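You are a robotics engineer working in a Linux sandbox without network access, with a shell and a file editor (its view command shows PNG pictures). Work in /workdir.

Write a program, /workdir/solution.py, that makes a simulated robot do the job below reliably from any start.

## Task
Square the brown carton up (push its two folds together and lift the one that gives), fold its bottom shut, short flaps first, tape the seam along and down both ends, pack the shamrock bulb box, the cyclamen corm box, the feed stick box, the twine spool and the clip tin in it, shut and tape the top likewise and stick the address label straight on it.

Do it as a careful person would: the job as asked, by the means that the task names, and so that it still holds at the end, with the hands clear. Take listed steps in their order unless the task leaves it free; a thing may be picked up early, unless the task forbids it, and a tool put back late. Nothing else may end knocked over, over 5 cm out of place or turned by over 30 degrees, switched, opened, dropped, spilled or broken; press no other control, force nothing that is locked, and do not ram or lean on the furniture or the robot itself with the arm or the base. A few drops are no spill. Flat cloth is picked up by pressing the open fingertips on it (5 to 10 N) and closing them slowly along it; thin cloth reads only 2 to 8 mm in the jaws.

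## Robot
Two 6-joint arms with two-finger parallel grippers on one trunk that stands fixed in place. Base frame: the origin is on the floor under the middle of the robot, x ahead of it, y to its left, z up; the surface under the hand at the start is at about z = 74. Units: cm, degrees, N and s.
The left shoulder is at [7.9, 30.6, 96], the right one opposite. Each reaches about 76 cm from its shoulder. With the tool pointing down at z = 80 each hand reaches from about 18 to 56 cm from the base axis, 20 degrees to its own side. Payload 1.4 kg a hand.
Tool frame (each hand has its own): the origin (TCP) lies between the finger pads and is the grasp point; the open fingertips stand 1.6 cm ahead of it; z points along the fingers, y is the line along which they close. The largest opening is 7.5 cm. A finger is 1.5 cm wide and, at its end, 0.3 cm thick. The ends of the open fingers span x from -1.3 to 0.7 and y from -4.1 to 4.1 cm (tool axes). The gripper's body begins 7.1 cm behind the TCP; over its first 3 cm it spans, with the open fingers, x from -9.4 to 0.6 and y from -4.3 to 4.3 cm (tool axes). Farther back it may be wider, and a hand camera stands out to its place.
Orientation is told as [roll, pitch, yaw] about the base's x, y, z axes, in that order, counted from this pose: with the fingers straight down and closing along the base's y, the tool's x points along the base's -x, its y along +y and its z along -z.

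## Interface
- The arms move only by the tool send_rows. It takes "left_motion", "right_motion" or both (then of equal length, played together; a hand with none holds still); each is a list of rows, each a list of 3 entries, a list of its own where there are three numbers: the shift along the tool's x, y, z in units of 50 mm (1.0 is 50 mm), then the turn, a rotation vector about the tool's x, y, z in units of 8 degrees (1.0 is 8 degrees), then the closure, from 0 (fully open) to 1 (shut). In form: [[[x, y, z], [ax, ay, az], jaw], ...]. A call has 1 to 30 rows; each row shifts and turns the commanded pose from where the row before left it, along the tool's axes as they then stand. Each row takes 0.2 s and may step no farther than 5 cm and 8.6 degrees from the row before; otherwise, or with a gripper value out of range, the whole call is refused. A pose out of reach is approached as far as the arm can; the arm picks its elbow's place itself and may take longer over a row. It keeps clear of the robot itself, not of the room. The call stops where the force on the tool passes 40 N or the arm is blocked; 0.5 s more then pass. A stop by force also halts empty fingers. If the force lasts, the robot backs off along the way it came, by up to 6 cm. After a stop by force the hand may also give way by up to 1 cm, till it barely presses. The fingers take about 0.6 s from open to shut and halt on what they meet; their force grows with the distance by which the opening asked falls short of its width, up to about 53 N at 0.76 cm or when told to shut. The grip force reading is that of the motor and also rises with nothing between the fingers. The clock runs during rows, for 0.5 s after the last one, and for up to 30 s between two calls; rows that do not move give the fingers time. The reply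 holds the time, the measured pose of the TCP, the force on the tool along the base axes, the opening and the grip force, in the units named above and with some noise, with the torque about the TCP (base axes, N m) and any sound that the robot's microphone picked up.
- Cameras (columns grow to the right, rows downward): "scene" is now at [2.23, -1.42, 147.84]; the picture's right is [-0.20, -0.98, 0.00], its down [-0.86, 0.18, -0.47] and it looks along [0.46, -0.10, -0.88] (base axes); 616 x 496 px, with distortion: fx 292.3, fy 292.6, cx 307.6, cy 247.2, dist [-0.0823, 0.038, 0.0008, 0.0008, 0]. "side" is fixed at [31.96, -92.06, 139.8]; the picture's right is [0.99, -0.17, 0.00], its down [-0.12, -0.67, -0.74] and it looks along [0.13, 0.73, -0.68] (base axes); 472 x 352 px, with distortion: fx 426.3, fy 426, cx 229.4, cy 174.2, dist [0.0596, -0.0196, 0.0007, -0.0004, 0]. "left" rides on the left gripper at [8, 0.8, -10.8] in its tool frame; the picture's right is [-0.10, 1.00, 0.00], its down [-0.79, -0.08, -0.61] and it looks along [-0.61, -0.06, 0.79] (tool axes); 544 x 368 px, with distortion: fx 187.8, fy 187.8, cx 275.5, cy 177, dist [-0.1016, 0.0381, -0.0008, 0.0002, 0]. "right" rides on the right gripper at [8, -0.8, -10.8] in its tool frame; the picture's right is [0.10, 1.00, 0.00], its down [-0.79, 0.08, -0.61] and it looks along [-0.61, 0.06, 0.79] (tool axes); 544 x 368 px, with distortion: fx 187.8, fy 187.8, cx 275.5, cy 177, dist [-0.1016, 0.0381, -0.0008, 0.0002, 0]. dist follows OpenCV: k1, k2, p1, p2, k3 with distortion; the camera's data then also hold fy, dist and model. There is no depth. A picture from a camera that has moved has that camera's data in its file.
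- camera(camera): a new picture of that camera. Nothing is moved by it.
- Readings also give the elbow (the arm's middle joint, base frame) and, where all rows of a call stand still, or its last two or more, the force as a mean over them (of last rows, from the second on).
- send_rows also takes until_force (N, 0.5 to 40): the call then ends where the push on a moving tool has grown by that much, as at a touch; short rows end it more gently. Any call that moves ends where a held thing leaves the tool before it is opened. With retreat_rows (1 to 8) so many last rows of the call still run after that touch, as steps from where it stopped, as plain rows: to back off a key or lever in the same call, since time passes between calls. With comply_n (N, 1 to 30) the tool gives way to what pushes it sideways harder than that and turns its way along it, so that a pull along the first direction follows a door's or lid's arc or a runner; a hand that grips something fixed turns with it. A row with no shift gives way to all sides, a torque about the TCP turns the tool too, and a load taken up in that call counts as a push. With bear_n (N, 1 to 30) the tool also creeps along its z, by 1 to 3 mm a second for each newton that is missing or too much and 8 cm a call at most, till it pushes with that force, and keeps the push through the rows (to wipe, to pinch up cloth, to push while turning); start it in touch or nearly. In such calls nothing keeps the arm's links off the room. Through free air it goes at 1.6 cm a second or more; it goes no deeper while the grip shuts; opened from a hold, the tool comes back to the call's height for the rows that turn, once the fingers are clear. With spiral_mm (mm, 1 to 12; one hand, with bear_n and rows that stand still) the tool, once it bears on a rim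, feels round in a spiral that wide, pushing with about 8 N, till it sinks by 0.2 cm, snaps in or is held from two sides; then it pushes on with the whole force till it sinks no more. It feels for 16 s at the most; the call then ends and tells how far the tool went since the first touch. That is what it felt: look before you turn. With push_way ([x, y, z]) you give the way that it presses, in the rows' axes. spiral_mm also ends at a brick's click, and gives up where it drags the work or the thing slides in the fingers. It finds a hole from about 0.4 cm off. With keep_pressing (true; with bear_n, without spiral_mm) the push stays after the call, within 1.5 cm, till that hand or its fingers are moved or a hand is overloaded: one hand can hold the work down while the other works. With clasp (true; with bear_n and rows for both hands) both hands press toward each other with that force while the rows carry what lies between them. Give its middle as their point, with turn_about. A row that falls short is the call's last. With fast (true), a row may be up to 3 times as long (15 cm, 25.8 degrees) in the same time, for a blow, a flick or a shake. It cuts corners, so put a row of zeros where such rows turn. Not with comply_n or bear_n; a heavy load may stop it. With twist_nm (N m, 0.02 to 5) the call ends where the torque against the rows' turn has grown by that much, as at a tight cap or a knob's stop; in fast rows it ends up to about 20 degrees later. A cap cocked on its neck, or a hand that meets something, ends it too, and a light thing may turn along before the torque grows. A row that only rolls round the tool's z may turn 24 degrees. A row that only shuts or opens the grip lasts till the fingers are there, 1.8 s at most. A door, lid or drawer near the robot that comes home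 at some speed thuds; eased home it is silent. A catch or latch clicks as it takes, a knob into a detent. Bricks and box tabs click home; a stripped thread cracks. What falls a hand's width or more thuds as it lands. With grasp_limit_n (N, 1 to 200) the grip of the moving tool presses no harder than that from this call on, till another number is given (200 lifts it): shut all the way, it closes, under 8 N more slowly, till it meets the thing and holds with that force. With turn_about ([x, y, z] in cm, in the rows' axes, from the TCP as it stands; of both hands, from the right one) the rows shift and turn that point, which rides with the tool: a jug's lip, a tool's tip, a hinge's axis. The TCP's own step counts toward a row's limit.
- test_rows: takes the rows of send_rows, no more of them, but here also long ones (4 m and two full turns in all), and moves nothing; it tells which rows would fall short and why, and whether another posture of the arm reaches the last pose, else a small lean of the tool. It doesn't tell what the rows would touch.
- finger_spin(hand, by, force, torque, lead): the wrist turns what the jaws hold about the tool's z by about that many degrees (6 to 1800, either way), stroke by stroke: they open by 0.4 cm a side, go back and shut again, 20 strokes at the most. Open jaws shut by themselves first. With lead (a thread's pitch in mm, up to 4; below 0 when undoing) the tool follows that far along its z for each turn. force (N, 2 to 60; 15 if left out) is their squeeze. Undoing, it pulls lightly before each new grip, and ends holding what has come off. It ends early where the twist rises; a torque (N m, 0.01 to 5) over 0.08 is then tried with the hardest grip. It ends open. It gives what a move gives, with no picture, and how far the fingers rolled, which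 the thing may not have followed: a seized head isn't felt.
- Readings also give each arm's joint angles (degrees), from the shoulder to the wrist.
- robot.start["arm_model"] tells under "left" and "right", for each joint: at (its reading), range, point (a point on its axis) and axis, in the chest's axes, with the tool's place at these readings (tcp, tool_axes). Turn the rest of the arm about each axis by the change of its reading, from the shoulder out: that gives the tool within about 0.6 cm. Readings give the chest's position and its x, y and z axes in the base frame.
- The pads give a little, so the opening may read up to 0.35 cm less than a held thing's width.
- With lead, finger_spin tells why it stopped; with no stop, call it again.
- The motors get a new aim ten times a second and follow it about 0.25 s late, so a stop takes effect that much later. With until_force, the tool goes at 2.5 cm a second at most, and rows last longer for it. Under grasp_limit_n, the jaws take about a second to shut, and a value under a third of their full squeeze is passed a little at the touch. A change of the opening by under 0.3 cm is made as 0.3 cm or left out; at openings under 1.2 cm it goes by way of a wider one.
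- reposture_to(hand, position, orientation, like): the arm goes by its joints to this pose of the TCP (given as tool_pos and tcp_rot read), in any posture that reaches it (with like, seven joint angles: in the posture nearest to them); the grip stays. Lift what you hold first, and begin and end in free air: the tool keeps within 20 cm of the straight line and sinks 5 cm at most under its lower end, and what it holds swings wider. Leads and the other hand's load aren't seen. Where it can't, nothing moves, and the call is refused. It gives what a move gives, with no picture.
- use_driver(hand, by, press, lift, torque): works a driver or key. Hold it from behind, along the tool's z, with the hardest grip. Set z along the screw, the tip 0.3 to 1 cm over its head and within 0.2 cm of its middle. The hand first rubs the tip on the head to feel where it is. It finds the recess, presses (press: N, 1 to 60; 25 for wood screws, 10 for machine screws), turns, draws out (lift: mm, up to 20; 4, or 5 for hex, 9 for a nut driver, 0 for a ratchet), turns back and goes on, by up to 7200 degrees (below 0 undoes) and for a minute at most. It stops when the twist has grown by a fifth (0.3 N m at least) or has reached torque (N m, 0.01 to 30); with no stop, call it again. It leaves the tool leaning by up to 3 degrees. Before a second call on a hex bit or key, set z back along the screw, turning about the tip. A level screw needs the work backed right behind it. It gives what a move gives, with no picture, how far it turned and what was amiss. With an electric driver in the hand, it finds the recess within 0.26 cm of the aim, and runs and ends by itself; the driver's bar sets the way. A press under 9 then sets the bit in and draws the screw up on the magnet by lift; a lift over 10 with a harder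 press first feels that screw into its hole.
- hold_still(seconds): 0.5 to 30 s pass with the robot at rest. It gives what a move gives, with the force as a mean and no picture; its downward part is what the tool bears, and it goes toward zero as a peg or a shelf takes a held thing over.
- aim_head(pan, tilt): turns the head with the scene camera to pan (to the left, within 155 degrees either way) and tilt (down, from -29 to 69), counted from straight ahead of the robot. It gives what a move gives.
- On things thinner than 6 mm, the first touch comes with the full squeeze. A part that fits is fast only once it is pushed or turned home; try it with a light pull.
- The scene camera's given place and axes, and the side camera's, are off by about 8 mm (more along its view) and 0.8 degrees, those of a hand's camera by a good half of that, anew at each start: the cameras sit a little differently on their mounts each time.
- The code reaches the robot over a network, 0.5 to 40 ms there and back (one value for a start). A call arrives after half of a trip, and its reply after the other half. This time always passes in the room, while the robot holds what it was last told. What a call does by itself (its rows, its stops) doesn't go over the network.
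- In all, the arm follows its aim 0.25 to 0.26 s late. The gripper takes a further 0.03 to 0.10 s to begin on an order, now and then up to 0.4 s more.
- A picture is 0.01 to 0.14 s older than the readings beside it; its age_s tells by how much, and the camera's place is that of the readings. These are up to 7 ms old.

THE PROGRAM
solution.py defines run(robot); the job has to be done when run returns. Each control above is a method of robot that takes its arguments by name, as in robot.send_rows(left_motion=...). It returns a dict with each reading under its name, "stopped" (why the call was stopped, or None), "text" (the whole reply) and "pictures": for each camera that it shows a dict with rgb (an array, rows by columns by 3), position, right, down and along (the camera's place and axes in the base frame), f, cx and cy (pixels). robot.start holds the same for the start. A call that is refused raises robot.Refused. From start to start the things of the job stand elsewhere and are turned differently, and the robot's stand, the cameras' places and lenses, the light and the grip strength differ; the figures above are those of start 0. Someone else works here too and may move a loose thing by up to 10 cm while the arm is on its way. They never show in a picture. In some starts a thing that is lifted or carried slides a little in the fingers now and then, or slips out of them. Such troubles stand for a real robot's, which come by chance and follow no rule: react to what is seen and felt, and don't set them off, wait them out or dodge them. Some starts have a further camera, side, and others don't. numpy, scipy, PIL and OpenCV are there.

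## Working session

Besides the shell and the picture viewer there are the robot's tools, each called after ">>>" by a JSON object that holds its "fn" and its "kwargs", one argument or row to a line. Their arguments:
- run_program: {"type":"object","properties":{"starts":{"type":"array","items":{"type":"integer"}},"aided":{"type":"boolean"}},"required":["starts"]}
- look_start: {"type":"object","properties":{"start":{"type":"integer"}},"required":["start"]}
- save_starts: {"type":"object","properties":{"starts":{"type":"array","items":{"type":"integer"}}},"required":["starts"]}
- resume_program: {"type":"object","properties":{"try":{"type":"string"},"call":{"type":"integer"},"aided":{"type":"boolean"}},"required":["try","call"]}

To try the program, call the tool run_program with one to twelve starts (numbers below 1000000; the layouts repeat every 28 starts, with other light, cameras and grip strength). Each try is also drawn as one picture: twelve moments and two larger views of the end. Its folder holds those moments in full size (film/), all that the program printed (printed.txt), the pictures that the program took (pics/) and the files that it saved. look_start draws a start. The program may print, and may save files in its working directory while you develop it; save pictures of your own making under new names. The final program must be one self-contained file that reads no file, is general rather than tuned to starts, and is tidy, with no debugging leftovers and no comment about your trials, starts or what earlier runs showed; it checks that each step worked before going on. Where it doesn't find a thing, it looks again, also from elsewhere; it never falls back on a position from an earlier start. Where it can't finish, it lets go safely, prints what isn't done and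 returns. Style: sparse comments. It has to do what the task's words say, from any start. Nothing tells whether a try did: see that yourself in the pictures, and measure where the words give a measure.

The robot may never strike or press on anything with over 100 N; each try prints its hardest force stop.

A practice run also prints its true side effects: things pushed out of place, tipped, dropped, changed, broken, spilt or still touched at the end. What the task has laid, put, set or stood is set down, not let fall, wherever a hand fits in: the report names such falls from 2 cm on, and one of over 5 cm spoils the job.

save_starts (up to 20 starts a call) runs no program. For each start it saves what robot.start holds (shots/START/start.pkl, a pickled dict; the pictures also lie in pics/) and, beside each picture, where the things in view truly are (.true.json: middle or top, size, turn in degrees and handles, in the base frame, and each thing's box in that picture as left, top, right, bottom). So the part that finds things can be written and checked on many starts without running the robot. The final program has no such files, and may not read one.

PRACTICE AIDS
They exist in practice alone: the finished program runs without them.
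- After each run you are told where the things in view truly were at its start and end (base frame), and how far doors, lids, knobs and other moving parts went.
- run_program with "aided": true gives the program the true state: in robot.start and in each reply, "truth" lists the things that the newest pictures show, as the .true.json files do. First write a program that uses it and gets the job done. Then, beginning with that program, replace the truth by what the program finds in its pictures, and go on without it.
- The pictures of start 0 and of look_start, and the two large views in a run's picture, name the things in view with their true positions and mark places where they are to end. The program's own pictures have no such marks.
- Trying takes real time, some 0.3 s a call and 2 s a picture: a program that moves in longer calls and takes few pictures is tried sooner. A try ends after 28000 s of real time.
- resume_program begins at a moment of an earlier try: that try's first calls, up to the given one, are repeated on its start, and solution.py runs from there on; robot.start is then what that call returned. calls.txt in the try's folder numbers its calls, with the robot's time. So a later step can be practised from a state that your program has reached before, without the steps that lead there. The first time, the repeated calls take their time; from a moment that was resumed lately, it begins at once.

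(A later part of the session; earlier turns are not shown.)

```bash
cd /workdir; cat src/j_tape.py; cat /tmp/t6.py
```

```text
GUN_WEIGHT = 4.2
GUN_POINTS = np.array([(3.9 + 5.25 * cos(a), 1 + 5.25 * sin(a), z) for z in (-2.9, 2.9) for a in range(0, 360, 30)]
                      + [p for z in (-2.9, 2.9) for p in ((15.3, -5, z), (14.15, -6.2, z), (13.2, -2.4, z), (-15.3, -1.65, z / 2))])
WORK_GRIP = (vec(-6.4, -1.65, -0.3), turn(Y, -15) @ rpy(0, 0, 180))
GRIPS = [(vec(-6.4, -1.65, z), rpy(0, -lean, 0)) for z, lean in ((0.1, 45), (-0.1, 30), (-0.3, 15))] + [WORK_GRIP]


def gripping(gun, grip):
    return gun[0] + gun[1] @ grip[0], gun[1] @ grip[1]


def swung(place, angle):
    """The lying gun's place after a turn about the point where it is gripped."""
    at = WORK_GRIP[0]
    return place + vec(*(turn(Z, place[2]) @ (at - turn(Z, angle) @ at))[:2], angle)


def gun_at(roller, way, tilt):
    """The gun upright on its roller, rolling along a level way; a negative tilt leans the handle ahead."""
    axes = aim(cross(Z, way), way * sin(tilt) - Z * cos(tilt))
    return roller - axes @ ROLLER, axes


class Taper(Folder):
    aside = 0.0

    def take_gun(self, grip, skew=0):
        """Fingers that meet the handle askew turn it. Gives False where the gun has gone elsewhere."""
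        rig, before = self.rig, self.gun
        p, R = gripping(lying_gun(swung(before, skew)), grip)
        self.go("right", p + Z * 8 - R[:, 2] * 2, R, 0 if skew else 0.25)
        self.look_again("right", "tape gun", self.see_gun, before)
        p, R = gripping(lying_gun(swung(self.gun, skew)), grip)
        if np.linalg.norm(rig.goal["right"][0] - p - Z * 8 + R[:, 2] * 2) > 2.5 or abs(wrap(self.gun[2] - before[2])) > 15:
            return False
        self.must({"right": [(p + Z * 5 - R[:, 2], R), (p,)]}, step=1.5)
        self.must({"right": [(p, R, 1)]}, grasp_limit_n=FULL_GRIP)
        if not 1.6 < rig.opening("right") < 3:
            raise Failed("the tape gun was not gripped")
        self.room.forget("gun")
        self.take_up("right", "tape gun", (GUN_POINTS - grip[0]) @ grip[1], partial(self.lay_gun, swung(self.gun, skew)))
        self.grip, self.home = grip, self.gun if self.home is None else self.home
        rig.arms["right"].weight = (-Z * GUN_WEIGHT, (vec(1, -0.5, 0) - grip[0]) @ grip[1])
        self.must({"right": [(p,), (p + Z * 5,)]}, step=1)
        return True

    def lay_gun(self, place):
        rig = self.rig
        p, R = gripping(lying_gun(place), self.grip)
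        self.go("right", p + Z * 4, R)
        self.must({"right": [(p,)]}, step=1)
        self.unload("right")
        self.gun = place
        self.room.boxes.update(gun_boxes(place))
        self.must({"right": [(p,), ()]})
        self.must({"right": [(p, R, 0.25)]})
        self.must({"right": [(p + Z * 8 - R[:, 2] * 2,)]}, step=2)
        self.see_gun(rig.look("right"), place, 4)

    def grip_merit(self, grip, place):
        """Positive where the right hand is clear at the gun and not too stretched to lift it."""
        arm, gaps = self.rig.arms["right"], self.room.checker("right", 5.6, ("table", "gun"), self.carton.panels(), ())
        p, R = gripping(lying_gun(place), grip)
        joints = [arm.joints(p + Z * up, R) for up in (0, 7)]
        return min(2, (joints[0][2] - 45) / 5, *((arm.reach(p + Z * up, R) - 5) / 5 for up in (0, 7)), *(gaps(q)[1].min() for q in joints))

    def move_gun(self, *places):
        """To the first of these places that can be reached well, by way of the parking place where no grip serves both ends."""
        for _ in range(5):
            if any(np.linalg.norm((self.gun - place)[:2]) < 2.2 and abs(wrap(self.gun[2] - place[2])) < 8 for place in places):
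                return
            options = []
            for rank, grip in enumerate(GRIPS):
                takes = [(min(self.grip_merit(grip, swung(self.gun, skew)), 1.2 - abs(skew) / 40), skew) for skew in (0, -20, 20, -35, 35)]
                for number, to in enumerate((*places, self.parking)):
                    loss = 0.1 * rank + (0.2 * number if number < len(places) else 1.5)
                    options.append((min(max(takes)[0], self.grip_merit(grip, to)) - loss, grip, max(takes)[1], to))
            _, grip, skew, to = max(options, key=lambda option: option[0])
            self.rest("left")
            if self.take_gun(grip, skew):
                self.lay_gun(to)
        raise Failed("the tape gun did not come to its place")

    def parking_place(self, zones):
        """A place beside the work where the right hand can take the gun both ways."""
        arm, table, options = self.rig.arms["right"], self.room.boxes["table"], []
        for x, y, yaw in product(range(33, 52, 2), range(-68, -40, 2), range(-130, -99, 6)):
            place = vec(*(vec(x, y, 0) - turn(Z, yaw) @ WORK_GRIP[0])[:2], yaw)
            middle, axes = gun = lying_gun(place)
            points = GUN_POINTS @ axes.T + middle
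            clear = min(zone.distance(points).min() for zone in zones)
            inside = -max(table.distance(vec(*(middle + axes @ vec(*foot, 0))[:2], TABLE - 4)) for foot in ((3.9, 4), (3.9, -2), (8, 0)))
            if clear > 4 and inside > 1:
                poses = [gripping(gun, grip) for grip in (GRIPS[0], WORK_GRIP)]
                spare = min(arm.reach(p + Z * up, R) for p, R in poses for up in (0, 7))
                stretch = max(np.hypot(*(vec(x, y, 0) - shoulder("right"))[:2]) - 50, 0)
                options.append((min(spare, 16) + min(clear, 14) + 2 * min(inside, 4) - stretch, *place))
        if not options:
            raise Failed("no place was found to lay the tape gun")
        return np.array(max(options)[1:])

    def gun_path(self, steps):
        """steps: the roller's place along the seam and above it, the gun's tilt, and the push along the seam and up."""
        ex, ey, top = self.carton.frame()
        point = (ROLLER - self.grip[0]) @ self.grip[1]
        return [(*gripping(gun_at(top + ex * s + ey * self.aside + Z * z, -ex, tilt), self.grip), 1, (ex * along + Z * up, point))
                for s, z, tilt, along, up in steps]

    def held_gun(self):
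        p, R = self.rig.pose("right")
        axes = R @ self.grip[1].T
        return p - axes @ self.grip[0], axes

    def roller(self):
        """Its place along the seam and above it."""
        (middle, axes), (ex, _, top) = self.held_gun(), self.carton.frame()
        at = middle + axes @ ROLLER - top
        return at @ ex, at[2]

    def line_up(self):
        """Holds the gun where the head sees its roller, and sets its way over the seam."""
        self.aside = 0.0
        for s, z in ((19.5, -1), (21, 2), (18, 4)):
            self.go("right", *self.gun_path([(s, z, 12, 0, 0)])[0][:2], wanted=2)
            roller = find_roller(self.rig.look("scene"), *self.held_gun())
            if roller is not None:
                _, ey, top = self.carton.frame()
                self.aside = np.clip((top - roller) @ ey, -3, 3)
                return

    def hold_aside(self, gun_path):
        """Pins the carton by its far flap, clear of the gun's way."""
        ex, ey, top = self.carton.frame()
        tip = top - ex * 8.5 + ey * 6.5
        choices = [R for a in (-30, -50) for R in spun(turn(Z, a) @ ex * sin(52) - Z * cos(52), -Z, (-55, 0, 55))]
        p, R = self.room.stroke("left", [tip], choices, [self.carton.panels()], stiff=(0.6, 0.6, 0.3), wanted=3, other=gun_path)[0]
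        self.approach("left", (p, R, 1), Z * 4, 2)
        self.must({"left": [(p,), (p, R, 1, (-Z * 6, TIP))]}, step=0.8)
        if abs(self.rig.pose("left")[0][2] - p[2]) > 1.5:
            raise Failed("the flaps did not stay shut")
        self.must({"left": [(p, R, 1, (ex - ey * 1.5 - Z * PIN, TIP))]}, step=0.8)

    def roll(self, steps, brace=None):
        """Gives what was heard: a rip for each inch of tape, and a snap where it parts. brace: the left hand's push along the seam and across it."""
        paths = {"right": self.gun_path(steps)}
        if brace is not None:
            ex, ey, _ = self.carton.frame()
            paths["left"] = [(None, None, None, (ex * brace[0] + ey * brace[1] - Z * PIN, TIP))]
        self.rig.heard = ""
        self.must(paths, step=0.6, spin=3)
        return self.rig.heard

    def unpin(self):
        self.must({"left": [(None, None, None, NO_PUSH), (self.rig.goal["left"][0] + Z * 4 - self.carton.frame()[0] * 1.5,)]}, step=1)

    def tape_up(self):
        """Up the right wall and over its edge."""
        self.roll([(17, -5, 12, 0, 0)])
        for push in (6, 8, 10):
            self.roll([(13.6, -5, 12, 0, 0)], (3.5, 0))
            if "rip" in self.roll([(13.5, -5, 12, -push, 0), (13.5, -1.5, 12, -push, 2)], (push + 1.5, 0)):
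                break
            self.roll([(15, -1.5, 12, 0, 0), (15, -5, 12, 0, 0)], (3.5, 0))
        else:
            raise Failed("the tape did not take on the wall")
        self.roll([(13.5, 0, 12, -3, 2)], (5.5, 0))
        for height in (2.7, 3.8, 5):
            self.roll([(13.5, height, 10, 0, 1), (10, height, 6, 0, 0)], (3.5, 0))
            if self.roller()[0] < 12:
                return

    def tape_along(self):
        """Gives whether the tape ran unbroken."""
        heard = self.roll([(10, 1.3, 6, 0, 0), (10, 1.3, 6, 0, -6), (2, 1.3, 0, -1, -6)])
        if "rip" not in heard or self.roller()[0] > 5:
            raise Failed("the tape did not take on the seam")
        self.tacked.add(self.carton.stance)
        self.unpin()
        along = [(-6, 1.3, -15, 0, -6), (-10.5, 1.3, -35, 0, -6), (-12.2, 1.3, -45, 0, -4)]
        self.hold_aside(self.gun_path(along[:2] + [(-14.8, 0.5, -54, 0, 0), (-13.5, -6.2, -55, 6, -1)]))
        heard += self.roll(along)
        return heard.count("rip") > 7 and "snap" not in heard

    def tape_down(self):
        """Down the left wall, where tipping the gun cuts the tape. Gives whether it took there."""
        for more in (0, 1.2, 2.4):
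            self.roll([(-13.5 - more, 1.6, -50, -1, 0), (-14.8 - more, 0.5, -54, -1, 0), (-14.8 - more, -1.8, -55, 0, 0)])
            if self.roller()[1] < 0:
                break
        heard = self.roll([(-13.5, -1.8, -55, 0, 0)])
        heard += self.roll([(-13.5, -1.8, -55, 6, 0), (-13.5, -6.2, -55, 6, -1)], (-2, -1.5))
        heard += self.roll([(-13.5, -6.2, -42, 5, 0), (-14, -6.2, -28, 4, 0)], (-1.5, -1.5))
        heard += self.roll([(-14.2, -6.2, -28, 0, 0), (-18, -5, -28, 0, 0), (-19, 4, -28, 0, 0)], (1, -1.5))
        self.unpin()
        return "rip" in heard and "snap" in heard

    def tape(self):
        self.line_up()
        self.tape_up()
        if not all((self.tape_along(), self.tape_down())):
            raise Failed("the tape does not run all the way")
        self.taped.add(self.carton.stance)
exec(open('/workdir/tools/vis.py').read())
import collections
for d in sorted(glob.glob('runs/108_*')+glob.glob('runs/104_*')):
    out=[]
    for cam in ('scene','left','right'):
        rows=[]
        for f in sorted(glob.glob(d+f'/pics/*{cam}.png'))[::3 if cam=='scene' else 1]:
            rgb=np.array(Image.open(f).convert('RGB')); sm=cv2.GaussianBlur(rgb.astype(np.float32),(0,0),.7)+4
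            r,g,b=cv2.split(np.log(sm)); t=np.dstack([g-r,g-b,(r+g+b)/3])
            m=(abs(t[...,0]-.23)<.13)&(abs(t[...,1]-.22)<.12)
            rows.append([(m&(t[...,2]>4)).sum(),*np.median(t[m],0)])
        rows=np.array(rows); out.append(f"{cam} n{rows[:,0].min():6.0f} gr{rows[:,1].min():.2f}-{rows[:,1].max():.2f} gb{rows[:,2].min():.2f}-{rows[:,2].max():.2f} l{rows[:,3].min():.1f}")
    print(d[5:].ljust(12),' | '.join(out))
```

```bash
cd /workdir; cat src/h_square.py src/c_shape.py
```

```text
def jaw_for(opening):
    return float(np.clip(1 - opening / 7.5, 0, 1))


def pressed(poses, jaw, forces, point=TIP):
    forces = np.broadcast_to(forces, (len(poses), 3))
    return [(p, R, jaw, (force, point)) for (p, R), force in zip(poses, forces)]


def spun(z, x, angles=(0, -50, 50, -100, 100)):
    return [aim(z, turn(z, a) @ x) for a in angles]


def swept_zones(poses, opening):
    """The ground that a hand passes over at the height of the items."""
    points = np.vstack([np.vstack(hand_points(opening)) @ R.T + p for p, R in poses])
    low = np.float32(points[points[:, 2] < TABLE + 4.3, :2])
    return [Box(vec(*middle, TABLE), turn(Z, yaw), (*size, 60)) for middle, size, yaw in [cv2.minAreaRect(low)]] if len(low) else []


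# The tube's angle, its shift to the right, the push along the right wall and across it, and the right hand's lean.
CRACKING = [(2, 0, 21, 0), (9, 0, 21, 2), (15, 0, 17, 3.5), (26, 0, 12, 3.5), (36, 0, 10, 3), (47, 0, 9, 3), (58, 0, 8, 3), (69, 0, 7, 3)]
RAISING = [(0, 0, 7, 2, 10), (26, 0, 10, 3.5, 10), (36, 0, 9, 3, 10), (47, 0, 8, 3, 7), (60, 0, 7, 3, 0), (75, 0, 8, 3, -10), (90, 0, 8, 3, -23),
           (90, 0.2, 7, 3, -23), (90, 9, 7, 3, -23), (105, 9, 10, 2.5, -35), (120, 9, 7, 2.5, -42), (138, 9, 4, 2.5, -46)]
SQUARE, AJAR = 8, 7
CLASP = 4.8


class Tube:
    """The carton's states on the way through some steps, a centimetre left of where it lies."""

    def __init__(self, flat, steps):
        self.ex, self.ey = ex, ey = flat.axes[:, 0], flat.axes[:, 2]
        angles = [max(step[0], flat.shear) for step in steps]
        feet = [vec(*flat.wall(0)[0][:2], TABLE) + ex * (step[1] * (flat.shear < 50) - 1) for step in steps]
        self.states = [lying_carton(foot, ex, angle) for foot, angle in zip(feet, angles)]
        self.scenes = [state.panels() for state in self.states]
        self.left = [foot - ey * 3 - ex * 12.6 + Z * (2.5 if step[1] else 0.1) for foot, step in zip(feet, steps)]
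        self.right = [foot - ey * 3 + ex * 12 + self.way(angle) * 17 + Z * CARD for foot, angle in zip(feet, angles)]
        self.pushes = [self.way(angle + 90) * step[3] - self.way(angle) * step[2] for angle, step in zip(angles, steps)]
        self.braces = [ex * (3 + step[1] / 3) if step[1] else ex * (-push @ ex - 1) - Z * 4 for push, step in zip(self.pushes, steps)]

    def way(self, angle):
        return self.ex * cos(angle) + Z * sin(angle)

    def leaning(self, side, swing, lean, flip=1):
        d = turn(Z, side * swing) @ self.ex * side
        return aim(d * sin(lean) - Z * cos(lean), -cross(Z, d) * side * flip)


class Squarer(Eyes):
    cracks = 0

    def bracing(self, flat, **more):
        """The left fingertip's path at the left fold, and how hard the hand is put to it."""
        room, tube = self.room, Tube(flat, RAISING[:SQUARE + 1])
        choices = [tube.leaning(1, 0, 35, -1)] + [tube.leaning(1, swing, 35 + swing / 8) for swing in (0, 25, 50, 65)]
        poses = room.stroke("left", tube.left[:2], choices, tube.scenes, stiff=(20, 20, 20), wanted=1.5, other=(), **more)
        cost = room.cost
        poses += room.stroke("left", tube.left[2:], [poses[-1][1]], tube.scenes[2:], after=poses[-1][1], other=(), **more)
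        return pressed(poses, 1, tube.braces), max(cost, room.cost / 1.5)

    def cracking(self, flat, **more):
        """The right fingertip's corner in the right fold."""
        tube, corner = Tube(flat, CRACKING), vec(0.7, 0.3, 1.6)
        choices = [tube.leaning(-1, *pair) for pair in ((60, 47), (40, 44), (20, 42))]
        tips, scenes = [tube.right[0] + tube.ex * 3] + tube.right, tube.scenes[:1] + tube.scenes
        poses = self.room.stroke("right", tips, choices, scenes, point=corner, stiff=(10, 10, 10), wanted=1.5, other=(), **more)
        return pressed(poses[1:], 1, tube.pushes, corner), self.room.cost

    def raising(self, flat, **more):
        """The right fingers' flank on the right fold, leaning over it more and more."""
        tube = Tube(flat, RAISING)
        axes = [aim(-tube.way(90 - step[4]) + tube.ey * 0.15, -tube.ey) for step in RAISING]
        flank = vec(0, -0.8 * np.sign(axes[0][:, 1] @ tube.ex), 0.4)
        tips = [tip + Z * 0.3 for tip in tube.right]
        poses = self.room.stroke("right", tips, [axes], tube.scenes, point=flank, stiff=(6, 0.7, 6), other=(), **more)
        return pressed(poses, 1, tube.pushes, flank), 2 * self.room.cost

    def squaring_cost(self, flat, bound=np.inf):
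        cost = 0
        for plan, weight in ((self.bracing, 1.7), (self.cracking, 1), (self.raising, 1)):
            if cost < bound:
                cost = max(cost, weight * plan(flat, skip=("item",))[1])
        return cost

    def opening_place(self, bearable):
        """The flat carton as it lies or, if the hands lack room there, slid to the nearest place where they have it."""
        flat = self.carton
        best = (0 if flat.shear > AJAR else self.squaring_cost(flat), flat)
        if best[0] < bearable:
            return flat
        foot, way = flat.wall(0)[0], bearing(flat.axes[:, 0])
        fixed = [box for key, box in self.room.boxes.items() if not key.startswith(("table", "item"))]
        shifts = product((0, -4, -8, -12, 4), (0, -4, 4), (0, -88 - way, -98 - way))
        for dx, dy, yaw in sorted(shifts, key=lambda d: np.hypot(*d[:2]) + 0.15 * abs(d[2]))[1:]:
            half, there = (lying_carton(foot + vec(dx, dy, 0) * s, heading(way + yaw * s), 2) for s in (0.5, 1))
            points = np.vstack([edge_points(box.corners()[[0, 2, 6, 4]], True, 2) for box in half.panels() + there.panels()])
            if there.middle[0] > self.table[0] + 8 and points[:, 0].min() > 18 and min(box.distance(points).min() for box in fixed) > 1.2:
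                best = min(best, (self.squaring_cost(there, best[0]), there), key=lambda option: option[0])
                if best[0] < 2.5:
                    break
        return best[1]

    def dragging(self, hand, ends, s, t):
        """A cost, the poses of an upright fingertip on the flat carton at both ends of its way, and its shift."""
        tips = [c.wall(0)[0] + c.axes[:, 0] * s + c.axes[:, 2] * t + Z for c in ends]
        out, bent = heading(bearing(tips[0] - shoulder(hand))), Box(PLATFORM.middle, PLATFORM.axes, PLATFORM.half * 2 + 7)
        choices = [R for lean in (10, 28) for R in spun(out * sin(lean) - Z * cos(lean), -out, (0, 60, -60))]
        poses = self.room.stroke(hand, tips, choices, [[bent]] * 2, stiff=(2, 2, 0.3), play=8, skip=("table",), other=())
        return self.room.cost - 0.1 * t, *poses, tips[1] - tips[0]

    def slide(self, there):
        """Drags the flat carton under the fingertips of both hands."""
        flat, paths = self.carton, {}
        for hand, spots in zip(HANDS, ([(-2, 3), (-5, -3), (-8, -9)], [(21, 3), (21, -5)])):
            _, start, end, way = min((self.dragging(hand, (flat, there), *spot) for spot in spots), key=lambda option: option[0])
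            pull = way / max(np.linalg.norm(way), 3) * 3 - Z * 9
            paths[hand] = [start, (*start, 1, (-Z * 9, TIP)), (*start, 1, (pull, TIP)), end, (), (*end, 1, (-Z * 9, TIP)), (*end, 1, NO_PUSH)]
            self.go(hand, start[0] + Z * 4, start[1], 1)
        if moved(flat, self.see_carton()) < 2:
            self.must(paths, step=0.7, spin=2.5)
            self.must({hand: [(path[-1][0] + Z * 6,)] for hand, path in paths.items()})
            self.rest(*HANDS)
            self.see_carton(there, reach=8)

    def square(self):
        """Pushes the folds together and lifts the right one, then folds the tube well past square, so that it stays open."""
        flat = self.carton
        ex, ajar = flat.axes[:, 0], flat.shear > AJAR
        left, right = self.bracing(flat)[0], (self.raising if ajar else self.cracking)(flat)[0]
        self.go("left", left[0][0] + Z * 6, left[0][1], 1)
        self.go("right", right[0][0] + ex * 3 + Z * 6, right[0][1], 1)
        if moved(flat, self.see_carton()) > 0.8:
            return
        self.must({"left": [(left[0][0] + Z,)]}, step=1.5)
        self.must({"left": [(*left[0][:3], (-Z * 3, TIP))]}, step=0.3)
        if not ajar:
            self.crack(flat, left[0], right, (0.5, 0.62, 0.38)[self.cracks % 3])
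            self.cracks += 1
            there = Tube(flat, CRACKING).states[2]
            seen = self.see_tube(there, (18, 6))
            if seen.shear <= AJAR or np.linalg.norm((seen.wall(0)[0] - there.wall(0)[0]) @ there.axes * (1, 1, 0.5)) > 1.8:
                self.must({"left": [(None, None, 1, NO_PUSH), (left[0][0] + Z * 6,)]}, step=0.8)
                return
            flat = lying_carton(flat.wall(0)[0], ex, seen.shear)
            right = self.raising(flat)[0]
            self.go("right", right[0][0] + ex * 3 + Z * 3, right[0][1], 1, 1.5)
        self.raise_tube(flat, left, right)
        self.see_tube(self.carton, (88, 58, 28))

    def crack(self, flat, left, right, hover):
        """A flat tube opens only if the right fingertip meets its fold between the two layers, so that height is felt from the table."""
        rig, tube = self.rig, Tube(flat, CRACKING)
        p, R, _, (_, corner) = right[0]
        ex = tube.ex
        left = pressed([left[:2]] * len(right), 1, tube.braces)
        self.must({"right": [(p + ex * 3 + Z * 0.5,)]}, step=1.5)
        self.must({"right": [(p + ex * 3 - Z * 0.5, R, 1, (-Z * 3, corner))]}, step=0.3)
        level = rig.pose("right")[0][2] + hover
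        p = vec(*p[:2], level)
        for gap in (3, 2.6, 2.2, 1.8):
            self.must({"right": [(p + ex * gap, R, 1, NO_PUSH)]}, step=0.3)
            p[2] += 0.7 * (level - rig.pose("right")[0][2])
        self.must({"right": [(p, R, 1, (-ex * 4, corner))]}, step=0.3)
        light = (None, None, None, (ex * 3 - Z * 4, TIP))
        if (p - rig.pose("right")[0]) @ ex < 1.3:
            self.must({"left": [light, left[0]], "right": [(p, R, 1, (-ex * 7, corner)), (p, R, 1, right[0][3])]}, step=0.6)
            self.must({"left": left[1:], "right": right[1:]}, step=0.6)
            self.must({"left": [light], "right": [pose[:3] + (NO_PUSH,) for pose in right[:2:-1]]}, step=1)
            p, R = right[3][:2]
        self.must({"right": [(p + ex * 4, R, 1, NO_PUSH)]}, step=0.8)

    def raise_tube(self, flat, left, right):
        tube = Tube(flat, RAISING)
        p, R, _, (_, flank) = right[0]
        ex = tube.ex
        self.must({"right": [(p + ex * 2.5, R)]}, step=1.2)
        self.must({"right": [(p, R, 1, (-ex * 3, flank))]}, step=0.4)
        self.must({"left": left, "right": right[:len(left)]}, step=0.6)
        p, R = left[-1][:2]
        self.must({"left": [(p - ex * 2 + Z, R, 1, NO_PUSH), (p - ex * 3 + Z * 4,)]})
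        self.carton = tube.states[SQUARE]
        self.rest("left")
        self.must({"right": right[SQUARE + 1:]}, step=0.6)
        self.rig.wait(2)
        p, R = right[SQUARE][:2]
        self.must({"right": right[-2:SQUARE - 1:-1] + [(p, R, 1, NO_PUSH)]}, step=0.8)
        self.must({"right": [(p + tube.way(30) * 5,), (p + tube.way(30) * 9 + Z * 3,)]}, step=0.6)

    def clasp_plan(self, place, way, roll, lift):
        """The shut right fingertips on one end wall, and on the other the open left ones, which turn the carton and keep it square.
        Fingers hold on a wall only while they are nearly level. Gives the carton's states, the hands' poses, the left opening and a cost."""
        room, carton = self.room, self.carton
        start = bearing(carton.axes[:, 0])
        square = 92 + np.clip(0.5 * (90 - carton.shear), -6, 6) if carton.limp else 90.0
        states = [carton] * 2
        for s in np.linspace(0, 1, 7):
            state = carton.but(shear=carton.shear + (square - carton.shear) * min(2 * s, 1)).rolled(roll * s)
            states.append(state.at(carton.middle + (vec(*place, 0) - carton.middle) * s, start + wrap(way - start) * s).on_table(lift))
        states += [states[-1].on_table(-0.2), states[-1].on_table()]
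        ups = np.sign(np.round(carton.axes[2] + states[-1].axes[2]))
        scenes, frames = [c.panels() for c in states], [c.frame() for c in states]
        low = carton.stance == UPRIGHT and not roll and not self.packed
        away = np.r_[1, np.zeros(len(states) - 2), 1]
        tips = {h: [c.wall(i)[0] - c.wall(i)[1] * 4.5 * ups[1] + c.axes[:, 2] * (1.5 + low) * ups[2] + c.wall(i)[2] * (CARD / 2 + 3 * off) + Z * 2.5 * off
                    for c, off in zip(states, away)] for h, i in zip(HANDS, (3, 1))}
        if low:
            choices = [[aim(ex * cos(30) - Z * sin(30), ey * side) for ex, ey, _ in frames] for side in (-1, 1)]
            left = room.stroke("left", tips["left"], choices, scenes, stiff=(3, 1, 1), play=8, other=())
        else:
            sides = [side for side in (Z, -Z, Y, -Y)[:2 if carton.limp else 4] if max(c.axes[2] @ side for c in states) < 0.3]
            choices = [[aim(-c.wall(3)[2], c.axes @ side) for c in states] for side in sides]
            left = room.stroke("left", tips["left"], choices, scenes, opening=CLASP, stiff=(30, 0.8, 30), play=15 if roll else 30, slack=2, dip=9, other=())
        cost = room.cost
        for rises, more in (((22, 10), dict(play=10, dip=10)), ((40, 65, 90), dict(play=30))):
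            choices = [[aim(-ex, Z * sin(a) - ey * cos(a)) @ turn(Y, -27) for ex, ey, _ in frames] for a in rises]
            right = room.stroke("right", tips["right"], choices, scenes, point=FRONT, stiff=(3, 0.8, 1), slack=0, other=(), **more)
            if roll or room.cost < 8:
                break
        return states, {"left": left, "right": right}, CLASP * (not low), cost + room.cost

    def carry(self, place, way, roll=0, lift=1.2):
        """Takes the carton between both hands, rolls it about its seam and sets it down at a place, with the seam a given way."""
        rig = self.rig
        for _ in range(5):
            states, poses, opening, _ = self.clasp_plan(place, way, roll, lift)
            if self.clear(self.zones + swept_zones(poses["left"], opening), 0.8):
                continue
            squeeze = np.array([c.axes[:, 0] for c in states[1:-1]]) * (8.5 if roll else 13 if not opening else 11 if self.packed else 7)
            paths = {"left": pressed(poses["left"][1:-1], jaw_for(opening), squeeze), "right": pressed(poses["right"][1:-1], 1, -squeeze)}
            for h in HANDS:
                self.go(h, *poses[h][0], paths[h][0][2])
            if moved(self.carton, self.see_carton()) < 1:
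                break
        else:
            raise Failed("the carton does not stay where it is")
        self.must({h: [paths[h][0][:3]] for h in HANDS}, step=0.7)
        self.must({h: [(None, None, None, (paths[h][0][3][0] * k / 5, TIP)) for k in range(1, 6)] for h in HANDS})
        for first, last in ((1, 4), (4, 6), (6, 8)):
            self.must({h: paths[h][first:last] for h in HANDS}, step=1.0, spin=4)
            tips = [p + R @ TIP for p, R in map(rig.pose, HANDS)]
            if (tips[1] - tips[0]) @ states[last].axes[:, 0] < LONG - 3:
                print("The carton has slipped from the hands.")
                break
        else:
            self.must({h: paths[h][-1:] for h in HANDS}, step=0.5)
            last = len(states) - 1
        self.must({h: [(None, None, None, (rig.goal[h][3][0] * k / 4, TIP)) for k in (3, 2, 1, 0)] for h in HANDS})
        out = {h: states[last].axes[:, 0] * side for h, side in zip(HANDS, (-1, 1))}
        self.must({h: [(rig.goal[h][0] + out[h] * 1.5,), (rig.goal[h][0] + out[h] * 3 + Z * 2.5,)] for h in HANDS}, step=0.8)
        ends = (states[-1], states[0]) if roll else states[-1:]
        self.see_carton(*(c.but(shear=90.0).at(states[last].middle, bearing(states[last].axes[:, 0])) for c in ends))

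    def bring(self, place, way, within=2.0):
        """Shifts the carton to a place; it is lifted only while it stands on open flaps."""
        for slack in (0, 1.5, 2.5, 3.5):
            if moved(self.carton, self.carton.at(place, way)) < within + slack and abs(self.carton.shear - 90) < 4 + slack:
                return
            self.carry(place, way, 0, 1.2 * (self.carton.stance == BOTTOM_UP))
        raise Failed("the carton did not come to its place")


def edge_points(corners, closed=False, step=1.0):
    corners = np.array(list(corners) + [corners[0]] * closed, float)
    return np.vstack([np.linspace(a, b, int(np.linalg.norm(b - a) / step) + 2) for a, b in zip(corners, corners[1:])])


@lru_cache(64)
def hand_points(opening):
    """Points on the fingers, and on the rest of the hand, in the tool's frame."""
    fingers, body = [], []
    for side in (-1, 1):
        for inner in (0, 1):
            outline = [(0.7, 2.8, -6), (0.7, 2.8, -4.7), (0.7, 0.3, 1.6), (-0.6, 0.3, 1.6), (-3, 1.2, -1.2), (-6.5, 2.4, -4), (-9.4, 2.8, -5.3)]
            fingers.append(edge_points([(x, side * (opening / 2 + y * (1 - inner)), z) for x, y, z in outline], True))
    for z in (-6, -8.4):
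        body.append(edge_points([(0.6, 4.5, z), (-9.4, 4.5, z), (-9.4, -4.5, z), (0.6, -4.5, z)], True, 1.5))
    ring = np.radians(np.arange(0, 360, 45))
    for z in (-10.5, -13, -16, -19):
        body.append(np.column_stack([2.9 * np.cos(ring) - HAND_SIDE, 2.9 * np.sin(ring), z + 0 * ring]))
    body.append(edge_points([(-1.5, 0, -12.2), (8, 0, -12.2)]))
    for y in (-1.9, 1.9):
        body.append([(7.3, y, -12), (8.9, y, -10.4), (10.5, y, -12), (8.9, y, -13.6)])
    return np.vstack(fingers), np.vstack(body)


def arm_balls(hand, q):
    """Middles and radii of balls that cover the arm from the elbow to the wrist."""
    points, axes = chain(hand, q)[:2]
    along = (points[3] - points[2]) / FORE
    crook = points[2] + along * 4.5 + cross(along, axes[2]) * 4.8
    middles = np.vstack([np.linspace(points[1], points[2], 5), np.linspace(crook, points[3], 6), points[4], points[4] + axes[4] * 5.3])
    return middles, vec(4.5, 4.5, 4.5, 4.5, 5.5, 5.3, 4.2, 3.7, 3.5, 3.5, 4, 3.3, 3.7)


class Box:
    def __init__(self, middle, axes, size, name=""):
        self.middle, self.axes, self.half, self.name = np.array(middle, float), axes, np.array(size, float) / 2, name

    def distance(self, points):
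        d = np.abs((points - self.middle) @ self.axes) - self.half
        return np.linalg.norm(np.maximum(d, 0), axis=-1) + np.minimum(d.max(-1), 0)

    def corners(self):
        signs = np.array([(i, j, k) for i in (-1, 1) for j in (-1, 1) for k in (-1, 1)])
        return self.middle + (signs * self.half) @ self.axes.T
```

```bash
cd /workdir; cp -r src old/src18; grep -n "def find_roller" -A22 src/f_see.py; grep -n "def refine" -A45 src/f_see.py; cat tools/sub.py; cat tools/dryall.sh; cat exp/job.py; sed -n 60,144p src/a_kin.py
```

```text
283:def find_roller(cam, middle, axes):
284-    """The roller of the gun that is held about so, or None."""
285-    def gun(v):
286-        return middle + axes @ v[:3], axes @ from_rotvec(vec(0, *v[3:]))
287-
288-    colours = ("warm", "card", "tape")
289-    score = cv2.GaussianBlur(np.float32(cam.mask(*colours)) - cam.mask("table"), (0, 0), 1)
290-    points = np.vstack(gun_solids(middle, axes)[1:])
291-    aside = max(np.arange(-3, 3.1, 0.5), key=lambda t: sample(score, cam.project(points + axes[:, 2] * t)[None]).sum() - abs(t))
292-    values, _, seen = refine([cam], lambda v: gun_solids(*gun(v))[1:], (1, 0, aside, 0, 0), colours, (0.8, 0.6, 2, 4, 3), (8, 5, 3, 2), 0.3)
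293-    place, turned = gun(values)
294-    return place + turned @ ROLLER if seen > 0.3 else None
295-
296-
297-def feeder_boxes(place, under=0.0):
298-    """The place is that of the label, which points away from the robot."""
299-    top, axes = vec(*place[:2], TABLE + 7.5), turn(Z, place[2])
300-    return {"feeder": Box(top + axes @ vec(2.85, 0, -3.75), axes, (10.7, 11.8, 7.5)), "feeder label": Box(top - Z * under / 2, axes, LABEL + Z * under)}
301-
302-
303-def feeder_shape(place):
304-    return [box.corners() for box in feeder_boxes(place).values()]
305-
74:def refine(cams, shape, guess, inside, spread, reaches=(5, 3, 2), step=0.5, outside=("table",)):
75-    """Fits the shape's values to its borders with the ground. Gives them, their deviations and the share of the outline seen."""
76-    values, spread = np.array(guess, float), np.array(spread, float)
77-    masks = [(cam.mask(*inside) & ~own_hand(cam), cam.mask(*outside) & ~cam.mask(*inside)) for cam in cams]
78-    for reach in reaches:
79-        found = [borders(cam, shape(values), *pair, reach, step) for cam, pair in zip(cams, masks)]
80-        for scale in (0.5 * reach, 0.25 * reach):
81-            trials = [shape(values + change) for change in np.vstack([0 * spread, np.diag(spread) * 0.002])]
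82-            r, *moved = (np.concatenate([misses(cam, solids, border) for cam, border in zip(cams, found)]) for solids in trials)
83-            J = (np.array(moved) - r).T / 0.002
84-            weights = 0.5 / (1 + (r / scale) ** 2) ** 2
85-            cover = np.linalg.inv((J.T * weights) @ J + np.eye(len(values)))
86-            values = values - spread * (cover @ ((J.T * weights) @ r + (values - guess) / spread))
87-    return values, spread * np.sqrt(np.diag(cover)), (np.abs(r) < 1.2).sum() / max(1, sum(border[3] for border in found))
88-
89-
90-def plan_view(cam, image, middle, half, z, cell):
91-    """The image as a map of the level plane: rows along x, columns along y."""
92-    steps = np.arange(-round(half / cell), round(half / cell) + 1) * cell
93-    points = np.stack(np.broadcast_arrays(middle[0] + steps[:, None], middle[1] + steps, z), -1)
94-    return sample(image, cam.project(points)) * ((points - cam.pos) @ cam.R[:, 2] > 3)
95-
96-
97-def search(cam, shape, guess, score, reach, turns, cell=0.4, rim=1.6):
98-    """The place (x, y, yaw) near the guess where the shape best covers what scores high and is rimmed by what scores low."""
99-    best = (-np.inf,)
100-    z = np.vstack(shape(guess))[:, 2].mean()
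101-    size = np.linalg.norm(cam.cast(np.vstack(shape(guess)), z)[:, :2] - guess[:2], axis=1).max() + rim + 1
102-    seen, count = plan_view(cam, score, guess, size + reach, z, cell), round(size / cell)
103-    for yaw in guess[2] + np.asarray(turns):
104-        body = np.zeros((2 * count + 1,) * 2, np.uint8)
105-        for flat, _ in hulls(cam, shape(vec(*guess[:2], yaw)), z):
106-            cv2.fillConvexPoly(body, np.int32(((flat - guess[:2]) / cell + count)[:, ::-1] * 16), 1, shift=4)
107-        around = cv2.dilate(body, cv2.getStructuringElement(cv2.MORPH_ELLIPSE, (2 * round(rim / cell) + 1,) * 2)) - body
108-        fits = cv2.matchTemplate(seen, np.float32(body / body.sum() - around / around.sum()), cv2.TM_CCORR)
109-        at = np.unravel_index(fits.argmax(), fits.shape)
110-        best = max(best, (fits.max(), *(guess[:2] + (np.array(at) - len(fits) // 2) * cell), yaw))
111-    return np.array(best[1:]), best[0]
112-
113-
114-def flat_carton(place):
115-    """The four panels of the folded tube, flaps and all; the place is that of the wall on the table."""
116-    ex, ey = heading(place[2]), heading(place[2] + 90)
117-    panels = ((-11.7, 0, 12.3, 0, 13.7), (12.3, 0, 29.2, 0.6, 13.3), (-11.7, 0.35, 5.3, 0.95, 13.3), (5.3, 0.95, 29.2, 0.95, 13.7))
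118-    return [np.array([vec(*place[:2], TABLE + z + up) + ex * s + ey * w for s, z in (p[:2], p[2:4]) for w in (-p[4], p[4]) for up in (0, CARD)])
119-            for p in panels]
def sub(f,a,b):
    f=f if '/' in f else f'/workdir/src/{f}.py'
    s=open(f).read(); assert s.count(a)==1,(f,a,s.count(a)); open(f,'w').write(s.replace(a,b))
def cut(f,a,b,new):
    f=f if '/' in f else f'/workdir/src/{f}.py'
    s=open(f).read(); i=s.index(a); j=s.index(b,i) if b else len(s); open(f,'w').write(s[:i]+new+s[j:])
#!/bin/bash
cd /workdir; export OMP_NUM_THREADS=1 OPENBLAS_NUM_THREADS=1
L=${2:-"[n for n in range(28) if n not in (5,14)]"}
python3 tools/dry2.py "$L[::2]" $1 > /tmp/d0.txt 2>&1 & python3 tools/dry2.py "$L[1::2]" $1 > /tmp/d1.txt 2>&1; wait; cat /tmp/d0.txt /tmp/d1.txt

import sys as _sys
_KINDS={c.__name__:c for c in (Box,Carton,Item,Arm)}
def _plain(o):
    if type(o).__name__ in _KINDS: return {'__kind':type(o).__name__,**{k:_plain(v) for k,v in vars(o).items()}}
    if isinstance(o,dict): return {k:_plain(v) for k,v in o.items()}
    if type(o) in (list,tuple): return type(o)(_plain(v) for v in o)
    return o
def _live(o):
    if isinstance(o,dict) and '__kind' in o:
        x=object.__new__(_KINDS[o['__kind']]); x.__dict__.update({k:_live(v) for k,v in o.items() if k!='__kind'}); return x
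    if isinstance(o,dict): return {k:_live(v) for k,v in o.items()}
    if type(o) in (list,tuple): return type(o)(_live(v) for v in o)
    return o
def save_job(job,step):
    d=dict(v=2,step=step,job={k:v for k,v in vars(job).items() if k not in('rig','room')},rig={k:v for k,v in vars(job.rig).items() if k not in('robot','last')},room={k:v for k,v in vars(job.room).items() if k!='rig'})
    _pk.dump(_plain(d),open(f'state{Proxy.me.n}.pkl','wb'))
def load_job(job):
    import os,shutil,glob
    px=Proxy.me
    have=[int(os.path.basename(f)[5:-4]) for f in glob.glob(px.source+'/state*.pkl')]
    for k in have:
        if k<px.upto: shutil.copy(f'{px.source}/state{k}.pkl','.')
    have=[k for k in have if k<=px.upto]
    if not have: return 0
    n=max(have); d=_live(_pk.load(open(f'{px.source}/state{n}.pkl','rb')))
    for rec in px.old[1:n+1]:
        _pk.dump(rec,px.out)
        if rec[0]!='camera': job.rig.last=px.unpack(rec[2])
    px.n=n; px.newest=px.unpack(px.old[n][2])
    if n==px.upto: print("======== live from",n)
    vars(job).update({k:v for k,v in d["job"].items() if k!="cam"}); vars(job.rig).update(d['rig']); vars(job.room).update(d['room'])
    return d['step'] if 'v' in d else [0,1,2,3,3,4,5,6,7,7,8,9,10][d['step']]
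def _where():
    f=_sys._getframe(2); names=[]
    while f and len(names)<3:
        n=f.f_code.co_name
        if n not in('follow','must','move','travel','<dictcomp>','<listcomp>','<genexpr>','run','roll','_w') and not n.startswith('_'): names.append(n)
        f=f.f_back
    return '<'.join(names[:2])
def _spy(cls,name,after):
    old=getattr(cls,name)
    def _w(self,*a,**k):
        r=old(self,*a,**k); after(self,r,*a,**k); return r
    setattr(cls,name,_w)
def _played(rig,r,tracks,options):
    t=f"#{Proxy.me.n} {rig.last['clock']:.0f}s {_where()}"
    for h in tracks:
        p,R=rig.pose(h)
        t+=f" | {h[0]} p{p.round(1)} e{(p-tracks[h][-1][0]).round(1)} a{np.linalg.norm(rotvec(R@tracks[h][-1][1].T)):.0f} F{rig.force(h).round(0)} o{rig.opening(h)}"
    print(t)
_spy(Rig,'play',_played)
_track=track; _fits=[]
def track(*a):
    r=_track(*a); _fits.append(f'{r[1]:.2f}/{r[2]:.2f}'); return r
def _carton(job,r,*a,**k):
    print(f"#{Proxy.me.n} SEE {_where()} carton {r.middle.round(1)} way {bearing(r.axes[:,0]):.1f} shear {r.shear:.0f} fits {' '.join(_fits)}"); _fits.clear()
    if any('carton' in t['name'] for t in Proxy.me.newest.get('truth',[])): true_carton(r)
_spy(Eyes,'see_carton',_carton)
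def _tt(name):
    t=T(name); return '' if not t else f" TRUE {t.get('centre',t.get('top'))} y{t.get('yaw')} t{t.get('tilt')}"
def _item(job,r,name,cam,*a):
    i=job.items.get(name); print(f"#{Proxy.me.n} SEE {name} by {cam.name}: "+(f"{i.middle.round(1)} y{i.yaw:.0f}" if r else 'NOT FOUND')+_tt(name))
_spy(Eyes,'see_item',_item)
_spy(Eyes,'see_gun',lambda job,r,cam,*a: print(f"#{Proxy.me.n} SEE gun by {cam.name}: {job.gun.round(1) if r else 'NOT FOUND'}"+_tt('red tape gun')))
_spy(Eyes,'see_feeder',lambda job,r,cam,*a: print(f"#{Proxy.me.n} SEE feeder by {cam.name}: {job.feeder.round(1) if r else 'NOT FOUND'}"+_tt('address label')))
_fl=find_label
def find_label(cam,pinch,way,*a):
    r=_fl(cam,pinch,way,*a); print(f"#{Proxy.me.n} SEE label expected {pinch.round(1)} {way:.1f}: "+(f"{r[0].round(1)} {r[1]:.1f}" if r else 'NOT FOUND')+_tt('address label')); return r
_fr=find_roller
def find_roller(cam,middle,axes):
    r=_fr(cam,middle,axes); j=_JOB[0]; ex,ey,top=j.carton.frame(); F=np.column_stack([ex,ey,Z]); t=T('red tape gun')
    print(f"#{Proxy.me.n} SEE roller model {((middle+axes@ROLLER-top)@F).round(1)} seen {None if r is None else ((r-top)@F).round(1)} middle {((middle-top)@F).round(1)}"+(f" TRUE {((vec(*t['centre'])-top)@F).round(1)}" if t else '')); return r
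_JOB=[]
_get=Proxy.__getattr__
def _loud(self,name):
    call=_get(self,name)
    def _c(**k):
        r=call(**k)
        if name!='camera':
            e=extra(r)
            if e or r.get('stopped'): print(f"     >> #{self.n}",r.get('stopped') or '',e[:300])
        return r
    return _c
Proxy.__getattr__=_loud
UPTO=99
def run(robot):
    job=Job(robot); _JOB.append(job); first=load_job(job) if robot.source else 0; job.tacked|=job.taped
    for i,(name,step) in enumerate(job.steps()):
        if i<first: continue
        if not job.loads: save_job(job,i)
        if i>=UPTO: break
        print(f"=== STEP {i} {name} at call {Proxy.me.n} clock {job.rig.last['clock']:.0f} cpu {_time.process_time():.0f}")
        if not job.attempt(name,step): print('=== GAVE UP',name); return
    print(f"=== DONE at call {Proxy.me.n} clock {job.rig.last['clock']:.0f}")

def cos(degrees):
    return np.cos(np.radians(degrees))


def heading(degrees):
    return vec(cos(degrees), sin(degrees), 0)


def bearing(v):
    return np.degrees(np.arctan2(v[1], v[0]))


def wrap(a, period=360.0):
    return (a + period / 2) % period - period / 2


# Arm: base yaw, three parallel pitch joints, a side bend and a roll.
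UPPER, FORE, FORE_BEND, WRIST, HAND, HAND_SIDE = 26.4, 25.22, 13.76, 7.4, 16.65, 4.42
LIMITS = np.array([[-148, 173], [-88, 118], [2, 175], [-88, 88], [-88, 88], [-118, 118]], float)


def shoulder(hand):
    return vec(6, 30 if hand == "left" else -30, 96)


def solve_arm(hand, p, R):
    """Joint angles, their least margin to a limit (degrees) and the elbow and wrist places."""
    w = p - R @ vec(HAND_SIDE, 0, HAND) - shoulder(hand)
    q1 = np.arctan2(w[1], w[0])
    u, n = vec(np.cos(q1), np.sin(q1), 0), vec(-np.sin(q1), np.cos(q1), 0)
    z = R[:, 2]
    pitch = np.arctan2(z @ u, z[2]) % (2 * np.pi)
    q5 = np.arcsin(np.clip(z @ n, -1, 1))
    x0 = u * np.cos(pitch) - Z * np.sin(pitch)
    q6 = np.arctan2(R[:, 0] @ cross(z, x0), R[:, 0] @ x0)
    r, h = w @ u - WRIST * np.sin(pitch) - 2.0, w[2] - WRIST * np.cos(pitch)
    d = np.hypot(r, h)
    c = (d * d - UPPER**2 - FORE**2) / (2 * UPPER * FORE)
    bend = np.arccos(np.clip(c, -1, 1))
    q2 = np.arctan2(r, h) - np.arctan2(FORE * np.sin(bend), UPPER + FORE * np.cos(bend))
    q = np.degrees([q1, q2, bend, 0, q5, q6])
    q[2] += FORE_BEND
    q[3] = wrap(np.degrees(pitch) - q[1] - q[2])
    low, high = q - LIMITS[:, 0], LIMITS[:, 1] - q
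    low[0] = high[0] = 140 - abs(q[0])
    low[2] = np.degrees(bend) - 10 if c < 1 else -10 - 100 * (c - 1)
    elbow = shoulder(hand) + u * (2 + UPPER * np.sin(q2)) + Z * UPPER * np.cos(q2)
    return q, min(low.min(), high.min()), elbow, shoulder(hand) + u * (r + 2) + Z * h


def margin(hand, p, R):
    return solve_arm(hand, np.asarray(p, float), R)[1]


def chain(hand, q):
    """Points on the joint axes, the axes, and the tool's pose."""
    q = np.radians(q)
    u, n = vec(np.cos(q[0]), np.sin(q[0]), 0), vec(-np.sin(q[0]), np.cos(q[0]), 0)
    pitch = q[1] + q[2] + q[3]
    upper, fore, wrist = (u * np.sin(a) + Z * np.cos(a) for a in (q[1], q[1] + q[2] - np.radians(FORE_BEND), pitch))
    points = shoulder(hand) + np.cumsum([0 * u, 2 * u, UPPER * upper, FORE * fore, WRIST * wrist, 0 * u], 0)
    x0 = u * np.cos(pitch) - Z * np.sin(pitch)
    z = wrist * np.cos(q[4]) + n * np.sin(q[4])
    y0 = n * np.cos(q[4]) - wrist * np.sin(q[4])
    x, y = x0 * np.cos(q[5]) + y0 * np.sin(q[5]), y0 * np.cos(q[5]) - x0 * np.sin(q[5])
    return points, np.array([Z, n, n, n, -x0, z]), points[4] + HAND_SIDE * x + HAND * z, np.column_stack([x, y, z])


def joint_torques(hand, q, point, force):
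    points, axes, _, _ = chain(hand, q)
    return (np.cross(point - points, force) * axes).sum(1) / 100


def reachable(hand, p, R, point=np.zeros(3)):
    """The pose itself or, beyond the joints' range, the nearest one that keeps the tool's point in place."""
    q, spare = solve_arm(hand, p, R)[:2]
    if spare >= 5:
        return p, R
    low, high = LIMITS[:, 0] + vec(15, 5.5, 27.5, 5.5, 5.5, 5.5), LIMITS[:, 1] - 5.5

    def miss(q):
        at, axes = chain(hand, q)[2:]
        return np.r_[8 * (at + axes @ point - p - R @ point), rotvec(R.T @ axes)]
    return chain(hand, least_squares(miss, np.clip(q, low + 0.1, high - 0.1), bounds=(low, high), xtol=1e-4).x)[2:]
```

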